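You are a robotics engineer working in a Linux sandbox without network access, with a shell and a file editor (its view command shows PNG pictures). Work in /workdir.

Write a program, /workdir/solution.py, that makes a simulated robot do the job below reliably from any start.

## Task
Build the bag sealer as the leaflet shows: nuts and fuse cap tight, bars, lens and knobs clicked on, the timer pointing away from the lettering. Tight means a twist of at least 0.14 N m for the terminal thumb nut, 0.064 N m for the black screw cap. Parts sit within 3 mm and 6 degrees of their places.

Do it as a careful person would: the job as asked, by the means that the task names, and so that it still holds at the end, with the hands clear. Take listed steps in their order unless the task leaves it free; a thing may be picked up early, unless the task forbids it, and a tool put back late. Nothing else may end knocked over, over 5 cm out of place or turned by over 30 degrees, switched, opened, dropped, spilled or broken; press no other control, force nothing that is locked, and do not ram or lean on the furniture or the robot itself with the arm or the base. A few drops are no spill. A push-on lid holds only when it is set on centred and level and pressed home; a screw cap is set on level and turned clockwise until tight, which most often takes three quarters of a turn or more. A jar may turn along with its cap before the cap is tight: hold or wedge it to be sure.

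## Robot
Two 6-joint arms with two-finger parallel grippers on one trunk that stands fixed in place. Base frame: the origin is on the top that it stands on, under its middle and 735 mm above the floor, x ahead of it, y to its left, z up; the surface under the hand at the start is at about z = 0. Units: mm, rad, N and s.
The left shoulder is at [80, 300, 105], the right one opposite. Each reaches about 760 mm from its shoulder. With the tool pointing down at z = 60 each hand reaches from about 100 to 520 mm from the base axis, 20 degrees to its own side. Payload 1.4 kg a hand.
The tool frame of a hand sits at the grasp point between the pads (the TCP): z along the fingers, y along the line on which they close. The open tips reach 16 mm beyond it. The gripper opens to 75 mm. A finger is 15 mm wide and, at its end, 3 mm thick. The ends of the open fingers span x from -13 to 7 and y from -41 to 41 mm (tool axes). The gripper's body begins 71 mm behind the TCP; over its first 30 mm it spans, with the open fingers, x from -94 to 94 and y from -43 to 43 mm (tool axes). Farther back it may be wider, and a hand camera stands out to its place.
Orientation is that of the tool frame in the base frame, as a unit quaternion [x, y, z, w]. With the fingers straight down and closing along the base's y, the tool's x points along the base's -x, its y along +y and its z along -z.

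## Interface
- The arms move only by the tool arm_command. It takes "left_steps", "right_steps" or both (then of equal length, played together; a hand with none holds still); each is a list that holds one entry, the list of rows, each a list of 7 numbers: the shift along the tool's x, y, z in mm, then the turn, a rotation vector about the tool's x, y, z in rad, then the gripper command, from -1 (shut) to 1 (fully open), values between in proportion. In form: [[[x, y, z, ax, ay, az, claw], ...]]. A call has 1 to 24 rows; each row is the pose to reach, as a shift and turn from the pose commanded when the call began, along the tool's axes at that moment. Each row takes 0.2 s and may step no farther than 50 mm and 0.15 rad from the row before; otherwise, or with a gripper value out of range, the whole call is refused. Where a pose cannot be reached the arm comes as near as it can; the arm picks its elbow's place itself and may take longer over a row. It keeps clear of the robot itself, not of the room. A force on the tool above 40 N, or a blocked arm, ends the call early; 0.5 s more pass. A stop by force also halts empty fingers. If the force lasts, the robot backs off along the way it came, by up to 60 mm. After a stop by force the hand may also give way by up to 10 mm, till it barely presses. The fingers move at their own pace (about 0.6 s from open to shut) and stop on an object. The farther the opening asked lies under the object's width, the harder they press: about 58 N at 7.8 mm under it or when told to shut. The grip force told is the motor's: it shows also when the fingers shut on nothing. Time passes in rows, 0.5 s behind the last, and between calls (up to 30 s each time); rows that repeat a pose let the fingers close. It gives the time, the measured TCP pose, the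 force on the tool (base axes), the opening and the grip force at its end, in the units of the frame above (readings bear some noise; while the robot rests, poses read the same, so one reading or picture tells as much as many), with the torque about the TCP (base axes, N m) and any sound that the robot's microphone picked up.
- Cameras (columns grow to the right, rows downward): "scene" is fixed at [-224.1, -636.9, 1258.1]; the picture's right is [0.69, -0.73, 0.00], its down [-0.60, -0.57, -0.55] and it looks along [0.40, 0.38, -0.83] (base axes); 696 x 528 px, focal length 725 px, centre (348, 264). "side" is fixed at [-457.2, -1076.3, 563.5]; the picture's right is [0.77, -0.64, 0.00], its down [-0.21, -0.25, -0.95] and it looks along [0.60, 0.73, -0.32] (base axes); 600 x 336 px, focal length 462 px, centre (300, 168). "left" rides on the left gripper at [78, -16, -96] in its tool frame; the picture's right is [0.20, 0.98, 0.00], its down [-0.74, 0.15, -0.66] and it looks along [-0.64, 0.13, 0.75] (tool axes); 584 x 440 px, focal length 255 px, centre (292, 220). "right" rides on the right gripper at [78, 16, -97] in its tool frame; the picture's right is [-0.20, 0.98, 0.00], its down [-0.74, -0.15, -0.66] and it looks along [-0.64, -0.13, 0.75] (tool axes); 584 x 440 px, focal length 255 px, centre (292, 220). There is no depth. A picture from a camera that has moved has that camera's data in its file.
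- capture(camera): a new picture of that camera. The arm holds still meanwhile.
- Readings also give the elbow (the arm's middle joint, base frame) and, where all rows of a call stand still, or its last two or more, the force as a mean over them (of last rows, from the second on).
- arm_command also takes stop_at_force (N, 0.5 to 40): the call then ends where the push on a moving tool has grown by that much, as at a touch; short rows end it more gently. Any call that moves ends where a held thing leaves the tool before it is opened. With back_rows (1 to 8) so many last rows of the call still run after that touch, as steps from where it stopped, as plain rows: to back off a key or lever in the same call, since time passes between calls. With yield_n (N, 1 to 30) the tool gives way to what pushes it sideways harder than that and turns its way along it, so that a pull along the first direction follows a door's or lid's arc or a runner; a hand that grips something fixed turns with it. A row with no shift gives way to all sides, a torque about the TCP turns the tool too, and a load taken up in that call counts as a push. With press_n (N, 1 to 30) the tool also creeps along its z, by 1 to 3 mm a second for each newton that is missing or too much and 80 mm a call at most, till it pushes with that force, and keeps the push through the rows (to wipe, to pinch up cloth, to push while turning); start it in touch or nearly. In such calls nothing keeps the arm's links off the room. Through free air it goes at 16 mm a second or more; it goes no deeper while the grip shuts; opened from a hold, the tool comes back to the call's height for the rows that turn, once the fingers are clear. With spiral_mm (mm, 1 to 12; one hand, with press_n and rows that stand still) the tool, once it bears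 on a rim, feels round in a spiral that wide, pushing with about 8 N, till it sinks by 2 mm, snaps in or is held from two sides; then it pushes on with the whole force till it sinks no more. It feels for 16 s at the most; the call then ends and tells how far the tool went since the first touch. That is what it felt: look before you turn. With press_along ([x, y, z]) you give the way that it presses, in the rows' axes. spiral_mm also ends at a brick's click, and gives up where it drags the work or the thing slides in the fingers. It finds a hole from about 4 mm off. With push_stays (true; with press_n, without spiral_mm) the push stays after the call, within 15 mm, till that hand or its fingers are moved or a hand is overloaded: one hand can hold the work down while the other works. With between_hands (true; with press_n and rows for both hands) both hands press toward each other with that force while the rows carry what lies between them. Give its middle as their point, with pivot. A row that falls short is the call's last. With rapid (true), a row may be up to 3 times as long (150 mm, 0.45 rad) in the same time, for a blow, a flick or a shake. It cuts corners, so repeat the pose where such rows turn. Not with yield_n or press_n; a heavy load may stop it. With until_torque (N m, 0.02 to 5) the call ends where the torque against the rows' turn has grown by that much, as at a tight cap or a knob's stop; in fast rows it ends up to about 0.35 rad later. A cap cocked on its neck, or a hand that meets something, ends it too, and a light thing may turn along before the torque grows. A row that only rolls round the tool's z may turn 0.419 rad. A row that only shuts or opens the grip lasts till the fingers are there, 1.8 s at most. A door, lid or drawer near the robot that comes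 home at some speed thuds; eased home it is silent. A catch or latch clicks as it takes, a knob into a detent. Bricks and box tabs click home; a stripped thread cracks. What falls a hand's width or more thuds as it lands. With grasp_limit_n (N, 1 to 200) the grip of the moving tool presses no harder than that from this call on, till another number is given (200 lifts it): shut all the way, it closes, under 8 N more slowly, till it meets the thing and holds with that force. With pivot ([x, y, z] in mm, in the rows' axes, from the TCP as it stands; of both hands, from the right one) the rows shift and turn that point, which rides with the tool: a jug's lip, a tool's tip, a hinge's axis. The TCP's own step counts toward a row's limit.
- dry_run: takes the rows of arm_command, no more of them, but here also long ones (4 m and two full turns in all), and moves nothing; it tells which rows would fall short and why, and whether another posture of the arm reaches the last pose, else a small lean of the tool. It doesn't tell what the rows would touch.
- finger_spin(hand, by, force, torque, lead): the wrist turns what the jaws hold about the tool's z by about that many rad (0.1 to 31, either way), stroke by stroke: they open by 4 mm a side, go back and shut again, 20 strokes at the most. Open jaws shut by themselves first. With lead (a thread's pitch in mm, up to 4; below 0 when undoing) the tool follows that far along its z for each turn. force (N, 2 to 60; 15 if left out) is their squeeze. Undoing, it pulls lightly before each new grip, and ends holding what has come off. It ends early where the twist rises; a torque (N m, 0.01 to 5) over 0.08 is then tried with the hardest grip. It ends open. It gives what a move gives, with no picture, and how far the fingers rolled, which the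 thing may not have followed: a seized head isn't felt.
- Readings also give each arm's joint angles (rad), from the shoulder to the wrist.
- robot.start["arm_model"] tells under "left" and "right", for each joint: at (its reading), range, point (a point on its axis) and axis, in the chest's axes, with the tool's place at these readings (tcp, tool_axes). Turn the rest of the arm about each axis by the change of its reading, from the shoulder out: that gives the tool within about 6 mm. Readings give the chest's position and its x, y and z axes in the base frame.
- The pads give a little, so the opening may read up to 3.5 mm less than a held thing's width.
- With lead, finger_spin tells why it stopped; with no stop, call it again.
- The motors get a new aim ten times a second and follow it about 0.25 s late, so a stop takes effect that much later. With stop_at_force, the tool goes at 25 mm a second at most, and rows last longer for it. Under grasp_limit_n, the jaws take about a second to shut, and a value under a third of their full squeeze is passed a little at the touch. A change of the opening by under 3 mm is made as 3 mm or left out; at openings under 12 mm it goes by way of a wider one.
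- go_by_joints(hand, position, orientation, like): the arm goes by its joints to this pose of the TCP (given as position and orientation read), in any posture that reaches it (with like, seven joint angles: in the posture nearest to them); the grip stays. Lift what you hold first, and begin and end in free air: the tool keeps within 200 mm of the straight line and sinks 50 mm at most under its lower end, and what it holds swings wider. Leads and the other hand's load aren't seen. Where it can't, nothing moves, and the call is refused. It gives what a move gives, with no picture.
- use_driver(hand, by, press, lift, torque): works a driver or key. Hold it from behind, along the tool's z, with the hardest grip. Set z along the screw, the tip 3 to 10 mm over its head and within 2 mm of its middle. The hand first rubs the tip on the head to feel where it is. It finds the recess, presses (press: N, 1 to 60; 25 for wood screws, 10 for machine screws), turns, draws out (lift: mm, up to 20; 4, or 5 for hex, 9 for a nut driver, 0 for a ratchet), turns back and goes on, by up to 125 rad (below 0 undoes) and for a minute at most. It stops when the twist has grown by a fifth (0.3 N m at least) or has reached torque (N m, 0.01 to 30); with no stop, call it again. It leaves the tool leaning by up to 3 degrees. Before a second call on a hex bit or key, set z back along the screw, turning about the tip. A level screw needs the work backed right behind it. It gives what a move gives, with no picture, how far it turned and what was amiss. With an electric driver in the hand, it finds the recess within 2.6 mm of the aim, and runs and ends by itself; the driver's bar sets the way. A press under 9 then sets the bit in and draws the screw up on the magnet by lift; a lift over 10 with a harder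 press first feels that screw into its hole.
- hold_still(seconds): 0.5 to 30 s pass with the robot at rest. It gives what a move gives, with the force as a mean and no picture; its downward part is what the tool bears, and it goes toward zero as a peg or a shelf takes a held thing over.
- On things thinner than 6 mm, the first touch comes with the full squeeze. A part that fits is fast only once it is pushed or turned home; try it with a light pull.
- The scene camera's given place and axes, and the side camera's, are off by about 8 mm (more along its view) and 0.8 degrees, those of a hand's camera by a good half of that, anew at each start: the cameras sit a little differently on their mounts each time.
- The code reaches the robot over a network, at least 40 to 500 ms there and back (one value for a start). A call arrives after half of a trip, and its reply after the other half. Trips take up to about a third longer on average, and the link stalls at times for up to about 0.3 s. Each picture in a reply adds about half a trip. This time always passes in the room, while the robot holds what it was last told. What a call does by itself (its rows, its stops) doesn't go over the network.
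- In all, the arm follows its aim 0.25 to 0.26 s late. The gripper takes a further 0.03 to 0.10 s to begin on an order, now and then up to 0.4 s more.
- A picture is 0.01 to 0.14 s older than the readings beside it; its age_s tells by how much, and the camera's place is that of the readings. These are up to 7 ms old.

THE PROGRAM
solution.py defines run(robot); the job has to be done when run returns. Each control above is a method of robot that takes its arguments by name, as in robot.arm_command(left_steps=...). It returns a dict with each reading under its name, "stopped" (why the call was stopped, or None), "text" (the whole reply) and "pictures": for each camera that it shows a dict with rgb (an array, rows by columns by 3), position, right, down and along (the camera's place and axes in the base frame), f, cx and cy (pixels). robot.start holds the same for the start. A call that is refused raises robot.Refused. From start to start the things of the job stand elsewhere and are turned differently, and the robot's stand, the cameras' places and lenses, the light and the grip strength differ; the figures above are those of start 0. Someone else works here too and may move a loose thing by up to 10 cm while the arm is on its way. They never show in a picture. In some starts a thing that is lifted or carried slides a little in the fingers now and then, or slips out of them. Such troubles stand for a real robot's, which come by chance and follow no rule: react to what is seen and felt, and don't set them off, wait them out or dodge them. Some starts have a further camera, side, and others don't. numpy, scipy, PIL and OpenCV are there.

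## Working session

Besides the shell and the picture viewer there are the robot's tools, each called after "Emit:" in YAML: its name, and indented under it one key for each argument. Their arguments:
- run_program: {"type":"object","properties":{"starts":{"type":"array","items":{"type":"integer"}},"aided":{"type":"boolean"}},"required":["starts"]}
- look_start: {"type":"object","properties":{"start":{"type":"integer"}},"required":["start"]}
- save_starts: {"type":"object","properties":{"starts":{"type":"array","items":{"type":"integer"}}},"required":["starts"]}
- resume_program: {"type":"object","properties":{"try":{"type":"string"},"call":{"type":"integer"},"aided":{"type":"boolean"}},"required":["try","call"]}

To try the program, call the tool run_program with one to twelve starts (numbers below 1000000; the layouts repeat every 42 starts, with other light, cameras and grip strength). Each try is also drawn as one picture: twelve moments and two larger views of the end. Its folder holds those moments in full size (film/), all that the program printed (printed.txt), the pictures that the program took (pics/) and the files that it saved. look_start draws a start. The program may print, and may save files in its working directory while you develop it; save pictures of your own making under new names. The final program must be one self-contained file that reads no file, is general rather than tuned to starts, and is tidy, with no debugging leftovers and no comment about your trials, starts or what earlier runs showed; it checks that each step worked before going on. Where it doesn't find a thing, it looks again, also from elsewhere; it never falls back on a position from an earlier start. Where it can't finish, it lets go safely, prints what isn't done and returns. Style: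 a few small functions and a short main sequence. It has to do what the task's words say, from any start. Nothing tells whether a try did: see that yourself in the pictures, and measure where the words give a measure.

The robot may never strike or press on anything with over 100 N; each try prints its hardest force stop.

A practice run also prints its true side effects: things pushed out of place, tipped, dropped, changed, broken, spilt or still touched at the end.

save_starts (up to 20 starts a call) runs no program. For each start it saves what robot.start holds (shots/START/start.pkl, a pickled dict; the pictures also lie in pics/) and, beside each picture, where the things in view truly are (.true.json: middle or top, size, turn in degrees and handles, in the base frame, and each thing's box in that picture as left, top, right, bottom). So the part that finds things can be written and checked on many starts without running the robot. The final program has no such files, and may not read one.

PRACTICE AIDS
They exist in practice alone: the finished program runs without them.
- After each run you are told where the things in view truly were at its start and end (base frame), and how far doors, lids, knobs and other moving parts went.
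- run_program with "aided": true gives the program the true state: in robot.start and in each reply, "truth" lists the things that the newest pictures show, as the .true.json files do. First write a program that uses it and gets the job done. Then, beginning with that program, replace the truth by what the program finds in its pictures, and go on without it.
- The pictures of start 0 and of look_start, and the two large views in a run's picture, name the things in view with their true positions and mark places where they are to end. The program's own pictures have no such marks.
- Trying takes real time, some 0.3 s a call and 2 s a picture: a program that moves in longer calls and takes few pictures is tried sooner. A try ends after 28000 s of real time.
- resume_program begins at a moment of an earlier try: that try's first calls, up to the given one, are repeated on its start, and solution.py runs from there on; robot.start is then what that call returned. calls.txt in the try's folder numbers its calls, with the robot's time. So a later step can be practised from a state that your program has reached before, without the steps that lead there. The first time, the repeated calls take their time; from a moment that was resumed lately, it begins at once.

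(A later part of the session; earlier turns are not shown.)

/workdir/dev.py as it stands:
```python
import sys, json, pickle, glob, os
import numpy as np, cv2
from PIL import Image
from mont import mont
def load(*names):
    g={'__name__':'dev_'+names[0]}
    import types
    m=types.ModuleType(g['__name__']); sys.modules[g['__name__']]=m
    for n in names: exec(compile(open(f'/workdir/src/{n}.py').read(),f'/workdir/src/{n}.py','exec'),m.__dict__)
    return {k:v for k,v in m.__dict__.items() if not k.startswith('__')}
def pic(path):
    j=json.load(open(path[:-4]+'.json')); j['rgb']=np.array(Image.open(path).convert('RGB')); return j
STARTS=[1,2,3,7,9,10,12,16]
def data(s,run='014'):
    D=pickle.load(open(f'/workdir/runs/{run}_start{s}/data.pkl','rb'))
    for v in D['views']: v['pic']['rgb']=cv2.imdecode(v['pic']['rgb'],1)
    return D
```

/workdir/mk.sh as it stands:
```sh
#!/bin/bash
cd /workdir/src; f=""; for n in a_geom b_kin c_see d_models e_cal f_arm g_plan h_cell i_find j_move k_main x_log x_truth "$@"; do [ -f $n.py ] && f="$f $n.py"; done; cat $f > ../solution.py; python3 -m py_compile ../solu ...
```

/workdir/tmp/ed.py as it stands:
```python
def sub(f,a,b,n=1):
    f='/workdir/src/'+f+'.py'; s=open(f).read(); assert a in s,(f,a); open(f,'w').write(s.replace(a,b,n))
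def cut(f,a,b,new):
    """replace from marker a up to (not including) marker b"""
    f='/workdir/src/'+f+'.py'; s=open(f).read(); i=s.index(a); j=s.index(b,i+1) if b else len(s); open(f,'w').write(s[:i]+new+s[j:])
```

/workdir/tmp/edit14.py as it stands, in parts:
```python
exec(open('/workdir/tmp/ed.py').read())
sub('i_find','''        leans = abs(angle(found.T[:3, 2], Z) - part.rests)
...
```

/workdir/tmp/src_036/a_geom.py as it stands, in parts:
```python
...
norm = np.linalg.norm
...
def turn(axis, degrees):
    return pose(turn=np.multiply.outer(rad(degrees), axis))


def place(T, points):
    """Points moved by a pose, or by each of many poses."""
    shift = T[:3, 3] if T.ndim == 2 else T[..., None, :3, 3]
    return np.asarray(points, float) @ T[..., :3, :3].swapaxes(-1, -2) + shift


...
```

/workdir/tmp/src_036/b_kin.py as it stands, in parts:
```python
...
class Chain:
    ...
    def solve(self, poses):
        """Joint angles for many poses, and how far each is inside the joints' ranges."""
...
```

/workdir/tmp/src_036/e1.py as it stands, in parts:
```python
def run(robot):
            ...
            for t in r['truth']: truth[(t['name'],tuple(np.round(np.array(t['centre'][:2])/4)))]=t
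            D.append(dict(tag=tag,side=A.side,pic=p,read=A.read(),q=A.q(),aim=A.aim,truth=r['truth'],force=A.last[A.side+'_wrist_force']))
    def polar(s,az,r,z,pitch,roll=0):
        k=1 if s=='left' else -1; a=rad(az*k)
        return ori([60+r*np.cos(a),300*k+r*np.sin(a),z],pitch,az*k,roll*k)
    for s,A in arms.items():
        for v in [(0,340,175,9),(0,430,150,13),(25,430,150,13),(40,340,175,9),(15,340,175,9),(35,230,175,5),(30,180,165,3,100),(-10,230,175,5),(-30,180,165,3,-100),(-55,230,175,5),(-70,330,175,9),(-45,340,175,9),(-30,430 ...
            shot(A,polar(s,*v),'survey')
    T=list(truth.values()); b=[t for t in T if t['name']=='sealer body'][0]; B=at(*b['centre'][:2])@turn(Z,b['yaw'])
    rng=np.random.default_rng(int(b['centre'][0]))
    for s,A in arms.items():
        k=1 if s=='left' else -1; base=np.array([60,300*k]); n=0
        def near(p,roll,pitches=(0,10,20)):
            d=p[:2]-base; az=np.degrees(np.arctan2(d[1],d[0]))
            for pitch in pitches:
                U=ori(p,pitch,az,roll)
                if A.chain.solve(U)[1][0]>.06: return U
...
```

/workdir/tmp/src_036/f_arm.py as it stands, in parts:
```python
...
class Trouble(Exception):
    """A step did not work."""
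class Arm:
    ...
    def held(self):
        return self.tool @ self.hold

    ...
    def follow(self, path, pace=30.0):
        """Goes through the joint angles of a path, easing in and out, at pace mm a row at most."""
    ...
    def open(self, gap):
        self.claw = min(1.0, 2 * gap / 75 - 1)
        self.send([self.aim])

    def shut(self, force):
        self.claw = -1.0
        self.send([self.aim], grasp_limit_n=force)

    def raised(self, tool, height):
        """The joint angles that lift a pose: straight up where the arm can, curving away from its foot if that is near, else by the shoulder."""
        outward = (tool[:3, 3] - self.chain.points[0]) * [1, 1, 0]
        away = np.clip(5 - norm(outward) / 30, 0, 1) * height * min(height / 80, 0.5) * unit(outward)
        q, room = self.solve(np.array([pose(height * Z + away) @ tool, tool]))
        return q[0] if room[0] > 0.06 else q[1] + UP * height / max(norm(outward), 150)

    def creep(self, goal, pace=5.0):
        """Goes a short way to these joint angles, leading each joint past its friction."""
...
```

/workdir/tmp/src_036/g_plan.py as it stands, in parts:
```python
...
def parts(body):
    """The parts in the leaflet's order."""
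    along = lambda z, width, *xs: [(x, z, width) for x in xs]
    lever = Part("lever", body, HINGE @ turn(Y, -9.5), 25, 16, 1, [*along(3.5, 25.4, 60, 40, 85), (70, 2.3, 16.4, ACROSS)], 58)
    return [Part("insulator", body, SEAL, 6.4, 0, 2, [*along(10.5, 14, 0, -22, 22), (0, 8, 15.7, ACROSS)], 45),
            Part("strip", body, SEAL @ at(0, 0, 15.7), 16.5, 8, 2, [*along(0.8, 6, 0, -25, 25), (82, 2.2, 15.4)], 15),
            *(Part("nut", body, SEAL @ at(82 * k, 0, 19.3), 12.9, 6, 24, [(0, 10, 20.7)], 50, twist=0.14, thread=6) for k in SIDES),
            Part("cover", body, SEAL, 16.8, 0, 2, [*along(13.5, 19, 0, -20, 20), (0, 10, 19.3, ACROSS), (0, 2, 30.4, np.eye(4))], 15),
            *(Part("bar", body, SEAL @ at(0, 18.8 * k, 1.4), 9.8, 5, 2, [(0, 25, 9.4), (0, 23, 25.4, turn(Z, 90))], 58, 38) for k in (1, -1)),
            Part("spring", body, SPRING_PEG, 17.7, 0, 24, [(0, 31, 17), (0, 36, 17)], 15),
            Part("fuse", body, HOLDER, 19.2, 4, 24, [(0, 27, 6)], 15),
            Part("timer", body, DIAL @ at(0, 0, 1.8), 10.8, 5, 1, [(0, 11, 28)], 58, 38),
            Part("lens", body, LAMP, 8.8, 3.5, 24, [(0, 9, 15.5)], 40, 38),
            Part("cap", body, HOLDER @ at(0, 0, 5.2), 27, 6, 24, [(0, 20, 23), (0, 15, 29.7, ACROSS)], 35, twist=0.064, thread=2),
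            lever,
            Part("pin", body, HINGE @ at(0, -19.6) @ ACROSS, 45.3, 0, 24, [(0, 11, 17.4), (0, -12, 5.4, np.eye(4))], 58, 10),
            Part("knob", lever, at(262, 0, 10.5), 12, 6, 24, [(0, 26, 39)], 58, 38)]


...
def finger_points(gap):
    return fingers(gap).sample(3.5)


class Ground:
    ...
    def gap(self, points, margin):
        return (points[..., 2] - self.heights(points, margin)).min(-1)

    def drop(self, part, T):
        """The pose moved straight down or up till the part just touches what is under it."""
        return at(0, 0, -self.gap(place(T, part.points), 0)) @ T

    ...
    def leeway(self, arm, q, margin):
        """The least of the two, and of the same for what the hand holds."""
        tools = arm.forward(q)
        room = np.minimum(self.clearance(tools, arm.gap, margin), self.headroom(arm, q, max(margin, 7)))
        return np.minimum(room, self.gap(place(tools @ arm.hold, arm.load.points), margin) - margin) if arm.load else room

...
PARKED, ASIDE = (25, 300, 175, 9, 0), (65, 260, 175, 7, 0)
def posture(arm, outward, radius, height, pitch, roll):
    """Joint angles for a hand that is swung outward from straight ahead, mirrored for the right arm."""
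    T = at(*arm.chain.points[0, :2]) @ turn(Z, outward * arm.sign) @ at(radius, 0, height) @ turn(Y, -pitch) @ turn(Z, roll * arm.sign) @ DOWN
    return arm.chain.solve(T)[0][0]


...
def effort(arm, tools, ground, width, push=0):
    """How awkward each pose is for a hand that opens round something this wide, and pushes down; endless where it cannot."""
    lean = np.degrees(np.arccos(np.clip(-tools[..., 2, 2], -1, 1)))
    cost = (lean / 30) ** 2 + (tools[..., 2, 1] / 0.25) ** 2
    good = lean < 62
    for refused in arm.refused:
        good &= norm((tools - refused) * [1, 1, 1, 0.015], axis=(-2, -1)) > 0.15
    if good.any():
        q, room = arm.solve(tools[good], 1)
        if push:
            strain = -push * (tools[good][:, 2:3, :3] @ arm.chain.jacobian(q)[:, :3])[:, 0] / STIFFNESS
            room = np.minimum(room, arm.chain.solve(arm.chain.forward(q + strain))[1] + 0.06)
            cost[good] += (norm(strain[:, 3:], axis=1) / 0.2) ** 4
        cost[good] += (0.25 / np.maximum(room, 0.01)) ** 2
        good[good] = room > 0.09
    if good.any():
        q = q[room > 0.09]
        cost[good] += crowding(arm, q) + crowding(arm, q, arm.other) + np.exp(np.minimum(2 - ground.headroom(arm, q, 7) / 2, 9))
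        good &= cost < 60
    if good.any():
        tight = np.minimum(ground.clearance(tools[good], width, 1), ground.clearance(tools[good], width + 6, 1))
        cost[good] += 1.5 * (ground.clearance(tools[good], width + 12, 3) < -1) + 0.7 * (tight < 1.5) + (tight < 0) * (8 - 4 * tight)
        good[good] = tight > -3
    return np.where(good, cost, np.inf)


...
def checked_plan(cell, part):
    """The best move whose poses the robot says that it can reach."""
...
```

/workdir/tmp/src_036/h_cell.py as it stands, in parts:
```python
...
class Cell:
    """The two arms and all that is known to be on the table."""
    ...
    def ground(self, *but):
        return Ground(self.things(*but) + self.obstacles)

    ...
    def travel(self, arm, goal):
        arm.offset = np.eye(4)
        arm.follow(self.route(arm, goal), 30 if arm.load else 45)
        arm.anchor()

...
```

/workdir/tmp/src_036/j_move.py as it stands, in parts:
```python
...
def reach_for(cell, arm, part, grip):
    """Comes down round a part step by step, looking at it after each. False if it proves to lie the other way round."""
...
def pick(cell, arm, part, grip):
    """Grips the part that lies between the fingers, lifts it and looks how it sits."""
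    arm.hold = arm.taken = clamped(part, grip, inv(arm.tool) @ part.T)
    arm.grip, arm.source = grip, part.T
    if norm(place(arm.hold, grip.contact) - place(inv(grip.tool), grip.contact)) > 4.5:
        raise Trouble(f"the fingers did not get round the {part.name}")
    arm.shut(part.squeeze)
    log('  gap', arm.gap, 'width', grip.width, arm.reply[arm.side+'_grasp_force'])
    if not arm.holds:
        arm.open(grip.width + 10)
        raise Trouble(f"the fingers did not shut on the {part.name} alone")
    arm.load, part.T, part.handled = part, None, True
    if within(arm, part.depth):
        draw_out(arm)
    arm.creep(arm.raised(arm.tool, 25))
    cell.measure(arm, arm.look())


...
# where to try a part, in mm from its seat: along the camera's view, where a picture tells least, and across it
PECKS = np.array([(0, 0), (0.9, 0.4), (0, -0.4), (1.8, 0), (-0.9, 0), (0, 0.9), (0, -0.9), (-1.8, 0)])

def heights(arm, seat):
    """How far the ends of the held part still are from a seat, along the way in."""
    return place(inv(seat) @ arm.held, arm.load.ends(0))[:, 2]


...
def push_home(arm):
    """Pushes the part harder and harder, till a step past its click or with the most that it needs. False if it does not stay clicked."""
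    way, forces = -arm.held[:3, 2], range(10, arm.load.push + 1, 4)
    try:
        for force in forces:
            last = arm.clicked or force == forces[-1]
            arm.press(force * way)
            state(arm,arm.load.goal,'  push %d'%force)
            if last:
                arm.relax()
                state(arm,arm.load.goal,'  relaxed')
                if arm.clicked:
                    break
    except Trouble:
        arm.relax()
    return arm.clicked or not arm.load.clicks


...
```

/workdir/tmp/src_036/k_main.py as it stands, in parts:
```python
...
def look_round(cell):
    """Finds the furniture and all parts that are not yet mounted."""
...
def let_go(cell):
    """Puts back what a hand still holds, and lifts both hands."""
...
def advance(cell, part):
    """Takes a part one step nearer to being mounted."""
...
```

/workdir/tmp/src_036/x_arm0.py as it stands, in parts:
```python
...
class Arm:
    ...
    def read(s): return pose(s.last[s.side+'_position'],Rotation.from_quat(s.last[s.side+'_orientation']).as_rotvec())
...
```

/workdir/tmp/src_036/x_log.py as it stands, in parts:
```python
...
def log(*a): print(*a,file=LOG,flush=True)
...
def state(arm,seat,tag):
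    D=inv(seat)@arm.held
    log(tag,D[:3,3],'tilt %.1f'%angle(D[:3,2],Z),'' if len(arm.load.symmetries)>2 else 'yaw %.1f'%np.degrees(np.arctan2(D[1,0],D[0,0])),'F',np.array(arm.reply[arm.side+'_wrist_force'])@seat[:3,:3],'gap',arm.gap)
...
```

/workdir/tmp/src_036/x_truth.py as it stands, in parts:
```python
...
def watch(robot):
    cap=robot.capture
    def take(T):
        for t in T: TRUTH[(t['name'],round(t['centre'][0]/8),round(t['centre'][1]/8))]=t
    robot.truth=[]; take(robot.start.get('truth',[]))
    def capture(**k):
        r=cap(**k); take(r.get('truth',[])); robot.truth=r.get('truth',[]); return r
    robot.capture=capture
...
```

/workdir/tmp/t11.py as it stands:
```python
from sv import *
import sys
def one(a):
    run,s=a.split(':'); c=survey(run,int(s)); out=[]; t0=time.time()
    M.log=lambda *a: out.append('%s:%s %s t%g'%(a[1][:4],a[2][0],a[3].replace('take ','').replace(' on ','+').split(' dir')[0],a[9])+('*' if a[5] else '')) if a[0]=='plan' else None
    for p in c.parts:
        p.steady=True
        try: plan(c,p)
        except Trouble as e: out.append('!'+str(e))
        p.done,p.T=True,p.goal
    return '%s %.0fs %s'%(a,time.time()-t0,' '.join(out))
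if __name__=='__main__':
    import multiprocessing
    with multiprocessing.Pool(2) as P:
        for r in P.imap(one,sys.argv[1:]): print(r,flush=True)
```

```bash
cd /workdir && cat tmp/sv.py | head -30; cd tmp && export OMP_NUM_THREADS=1 && time python3 t11.py 036:48 036:53 036:87 036:50 > plans_before.txt; cd .. && python3 - <<'E'
exec(open('/workdir/tmp/ed.py').read())
sub('g_plan','(82, 2.2, 15.4)]','(-82, 2.2, 15.4)]')
sub('j_move','    arm.shut(part.squeeze)\n    log(\'  gap\'','    arm.shut(max(part.squeeze, 45 * (abs(grip.contact[0]) > 80)))\n    log(\'  gap\'')
sub('j_move','(1.8, 0), (-0.9, 0), (0, 0.9)','(1.8, 0), (-0.9, 0), (2.8, 0), (0, 0.9)')
sub('g_plan','''        good[good] = tight > -3
''','''        wide = finger_points(round(width + 12))
        cost[good] += 2.5 * (ground.gap(place(tools[good], wide[wide[:, 2] < -25]), 9) < 2)
        good[good] = tight > -3
''')
sub('j_move','''            state(arm,arm.load.goal,'  push %d'%force)
''','''            state(arm,arm.load.goal,'  push %d'%force)
            if heights(arm, arm.load.goal).mean() < -8 - force / 4:
                raise Trouble(f"the {arm.load.name} gives way")
''')
E
./mk.sh && cd tmp && time python3 t11.py 036:48 036:53 036:87 036:50 > plans_after.txt; cat plans_before.txt plans_after.txt
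```

```text
"""load a survey dump as a Cell"""
import sys,os; sys.path.insert(0,'/workdir'); sys.path.insert(0,'/workdir/tmp')
from dev import *
import time,types
os.makedirs('/tmp/scratch',exist_ok=True); _d=os.getcwd(); os.chdir('/tmp/scratch')
G=load('a_geom','b_kin','c_see','d_models','e_cal','f_arm','g_plan','h_cell','i_find','j_move','k_main','x_log','x_truth','x_dev'); os.chdir(_d)
globals().update(G); M=sys.modules['dev_a_geom']
def verbose(on=True): M.log=print if on else (lambda *a:None)
verbose(False)
def survey(run,s,n=1):
    D=pickle.load(open(f'/workdir/runs/{run}_start{s}/survey{n}.pkl','rb'))
    robot=types.SimpleNamespace(start=pickle.load(open(f'/workdir/shots/{s%42}/start.pkl','rb')))
    c=Cell(robot)
    for a,(fl,m) in zip(c.arms,D['arms']): a.flaws,a.mount=fl,m
    for j,T,m,side in D['views']:
        rgb=cv2.imdecode(j,1)[...,::-1]; v=View(dict(rgb=rgb,f=254.9,cx=292,cy=220),np.ones(3),T,[(fingers(75,.7),inv(m))]); v.rgb=rgb.astype(np.float32)/.8; v.arm=c.arms[side=='right']; c.views.append(v)
    c.body.T=D['body']; c.rest.T=D['rest']
    for t,T in zip(c.trays,D['trays']): t.T=T
    c.obstacles.append(Thing('leaflet',LEAFLET,D['leaflet']))
    for p,(done,T) in zip(c.parts,D['parts']): p.done,p.T=done,T
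    c.truth=D['truth']; c.P={p.name:p for p in c.parts}
    return c
036:48 6s insu:l 0.8+0.9 t-15 stri:l 0.8+1.4 t-15 nut:l 0.6+0.9 t-15 nut:l 1.0+1.1 t-22.5 cove:l 0.7+1.5 t-7.5 bar:r 0.7+2.4 t-7.5 bar:r 0.6+2.1 t-7.5 spri:l 0.4+0.5 t-15 fuse:r 0.7+1.1 t-15 time:r 1.0+1.3 t-22.5 lens:r 0.8+0.8 t-15 cap:r 0.4+0.8 t-15 leve:l 0.7+1.7 t-7.5 pin:r 2.7+3.9 t-90 knob:r 1.1+1.4 t-30
036:53 119s insu:l 0.5+0.9 t-7.5 stri:l 0.6+1.2 t-7.5 nut:l 2.0+0.9 t-7.5 nut:l 3.2+1.1 t-22.5 cove:l 0.4+1.1 t-7.5 bar:r 2.4+3.7 t-22.5 bar:r 2.0+2.9 t-15 spri:l 0.2+0.5 t-7.5 fuse:l 0.9+0.8 t-15 time:r 0.5+5.7 t-7.5* lens:r 0.7+1.1 t-15 cap:r 3.5+4.5 t52.5* leve:l 0.4+1.5 t0 pin:r 0.5+9.4 t97.5* knob:r 1.1+2.3 t-30
036:87 110s insu:l 0.5+0.9 t-7.5 stri:l 0.6+1.2 t-7.5 nut:l 0.6+1.6 t-37.5 nut:l 0.6+1.1 t-15 cove:l 0.4+1.1 t-7.5 bar:r 2.1+3.2 t-15 bar:r 4.5+15.9 t-90* spri:l 0.9+0.6 t-7.5 fuse:l 1.0+0.8 t-15 time:r 0.5+5.7 t-7.5* lens:r 0.7+1.1 t-15 cap:r 0.2+9.9 t-90* leve:l 0.8+2.2 t7.5 pin:r 0.6+6.8 t-82.5* knob:r 1.1+1.9 t-30
036:50 47s insu:l 0.5+0.9 t-7.5 stri:l 0.6+1.1 t-7.5 nut:l 1.9+2.2 t-7.5 nut:l 0.7+1.2 t-15 cove:l 0.3+1.0 t-7.5 bar:r 0.5+2.2 t-7.5 bar:r 0.6+2.0 t-7.5 spri:l 0.3+0.6 t-7.5 fuse:r 0.7+0.9 t-15 time:r 1.8+1.8 t-22.5 lens:r 2.4+2.2 t0 cap:r 0.5+11.1 t-90* leve:l 0.3+1.5 t0 pin:r 2.3+4.2 t-75 knob:r 0.6+1.6 t-22.5
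036:48 9s insu:l 0.8+0.9 t-15 stri:l 0.8+1.4 t-15 nut:l 0.6+0.9 t-15 nut:l 1.0+1.1 t-22.5 cove:l 0.7+1.5 t-7.5 bar:r 0.7+2.4 t-7.5 bar:r 0.6+2.1 t-7.5 spri:l 0.5+0.9 t15 fuse:r 0.7+1.1 t-15 time:r 1.0+1.3 t-22.5 lens:r 0.8+0.8 t-15 cap:r 0.4+0.8 t-15 leve:l 0.7+1.7 t-7.5 pin:r 2.7+3.9 t-90 knob:r 1.1+1.4 t-30
036:53 120s insu:l 0.5+0.9 t-7.5 stri:l 0.6+1.2 t-7.5 nut:l 2.0+0.9 t-7.5 nut:l 3.2+1.1 t-22.5 cove:l 0.4+1.1 t-7.5 bar:r 2.4+3.7 t-22.5 bar:r 2.0+2.9 t-15 spri:l 0.2+0.5 t-7.5 fuse:l 0.9+0.8 t-15 time:r 0.5+5.7 t-7.5* lens:r 0.7+1.1 t-15 cap:r 3.5+4.5 t52.5* leve:l 0.4+1.5 t0 pin:r 0.5+9.4 t97.5* knob:r 1.1+2.3 t-30
036:87 105s insu:l 0.5+0.9 t-7.5 stri:l 0.6+1.2 t-7.5 nut:l 0.6+1.6 t-37.5 nut:l 0.6+1.1 t-15 cove:l 0.4+1.1 t-7.5 bar:r 2.1+3.2 t-15 bar:r 4.5+15.9 t-90* spri:l 0.9+0.6 t-7.5 fuse:l 1.0+0.8 t-15 time:r 0.5+5.7 t-7.5* lens:r 0.7+1.1 t-15 cap:r 0.2+9.9 t-90* leve:l 0.8+2.2 t7.5 pin:r 0.6+6.8 t-82.5* knob:r 1.1+1.9 t-30
036:50 44s insu:l 0.5+0.9 t-7.5 stri:l 0.6+1.1 t-7.5 nut:l 1.9+2.2 t-7.5 nut:l 0.7+1.2 t-15 cove:l 0.3+1.0 t-7.5 bar:r 0.5+2.2 t-7.5 bar:r 0.6+2.0 t-7.5 spri:l 0.3+0.6 t-7.5 fuse:r 0.7+0.9 t-15 time:r 1.8+1.8 t-22.5 lens:r 2.4+2.2 t0 cap:r 0.5+11.1 t-90* leve:l 0.3+1.5 t0 pin:r 2.3+4.2 t-75 knob:r 0.6+1.6 t-22.5
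real	2m45.526s
user	4m31.448s
sys	0m3.753s

real	2m41.348s
user	4m32.105s
sys	0m4.023s
```

```bash
cd /workdir && python3 - <<'E'
import json
K={}
for s in range(42):
    t=json.load(open(f'shots/{s}/pics/000_scene.true.json'))
    t=t if isinstance(t,list) else t.get('things',t)
    b=[x for x in t if x['name']=='sealer body'][0]
    K[s]=[round(v,1) for v in b['centre'][:2]]
open('src/e13.py','w').write('''

BODIES = %r
GROUPS = [('insulator','strip','nut','cover'),('bar','spring','fuse','cap'),('timer','lens','lever','pin','knob')]
def drop_test(cell, part, rng):
    keep = cell.lever.T
    if part.name == 'knob': cell.lever.T = cell.lever.goal
    try:
        arm, grip, part.T, goal, final = checked_plan(cell, part)
    finally:
        if part.name == 'knob': cell.lever.T = keep
    if not reach_for(cell, arm, part, grip):
        return
    pick(cell, arm, part, grip)
    h, tilt = rng.uniform(0, 40), rng.uniform(-35, 35) * part.round
    arm.creep(arm.raised(arm.tool, h), 10)
    q, room = arm.solve(arm.tool @ turn(Y, tilt))
    if room[0] > 0.15 and cell.ground().leeway(arm, q[0], 5) > 0:
        arm.follow(q)
    log('DROP', part.name, 'h %%.0f tilt %%.0f' %% (h + 25, tilt), arm.held[:3, 3])
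    T = arm.held
    arm.open(arm.gap + 14)
    part.T, arm.load = cell.ground().drop(part, T), None
    arm.creep(arm.raised(arm.tool, 30), 10)
    part.tries = 1
def run(robot):
    watch(robot)
    b = [t for t in robot.start['truth'] if t['name'] == 'sealer body'][0]['centre'][:2]
    key = min(BODIES, key=lambda k: norm(np.subtract(BODIES[k], b)))
    cell, rng = Cell(robot), np.random.default_rng(key + SEED)
    chosen = [p for p in cell.parts if p.name in GROUPS[GROUP.get(key, key %% 3)]]
    log('KEY', key)
    look_round(cell)
    for part in chosen:
        part.twist = 0
        try:
            drop_test(cell, part, rng)
        except Trouble as trouble:
            log('TROUBLE in drop', trouble); let_go(cell)
    cell.known = False
    while part := next((p for p in chosen if not p.done and p.tries < 7), None):
        if part.tries < 2: log('==', part.name, 't', max(a.reply['t'] for a in cell.arms), 'cpu %%.0f' %% time.process_time())
        if max(a.reply['t'] for a in cell.arms) > 2200 or cell.surveys > 6: log('CAP'); break
        part.tries += 1
        try:
            if not cell.known or part.T is None:
                look_round(cell)
            advance(cell, part)
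        except Trouble as trouble:
            log('TROUBLE', trouble)
            let_go(cell)
            cell.known = False
        if part.done:
            part.T = part.goal
    log('LEFT', [p.name for p in chosen if not p.done])
    for arm in cell.arms:
        with contextlib.suppress(Trouble):
            cell.travel(arm, posture(arm, *PARKED))
    log('end t',max(a.reply['t'] for a in cell.arms),'cpu',time.process_time())
SEED, GROUP = 0, {}
''' % K)
print(K)
E
./mk.sh e13
```

```text
{0: [277.0, -54.0], 1: [238.0, 60.0], 2: [270.0, -28.0], 3: [315.0, 116.0], 4: [292.0, -21.0], 5: [325.0, 133.0], 6: [279.0, 63.0], 7: [245.0, 127.0], 8: [216.0, 81.0], 9: [248.0, 74.0], 10: [247.0, -32.0], 11: [317.0, 103.0], 12: [257.0, 101.0], 13: [246.0, 19.0], 14: [271.0, 64.0], 15: [302.0, -43.0], 16: [305.0, 56.0], 17: [267.0, 43.0], 18: [267.0, 64.0], 19: [314.0, 68.0], 20: [263.0, -46.0], 21: [283.0, 81.0], 22: [256.0, -27.0], 23: [294.0, 84.0], 24: [251.0, -43.0], 25: [273.0, 51.0], 26: [260.0, -28.0], 27: [261.0, 120.0], 28: [259.0, -40.0], 29: [275.0, 64.0], 30: [228.0, -40.0], 31: [260.0, 123.0], 32: [287.0, 67.0], 33: [289.0, 49.0], 34: [264.0, 64.0], 35: [260.0, 78.0], 36: [249.0, 16.0], 37: [258.0, 78.0], 38: [303.0, -47.0], 39: [289.0, -38.0], 40: [309.0, -51.0], 41: [302.0, 63.0]}
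```

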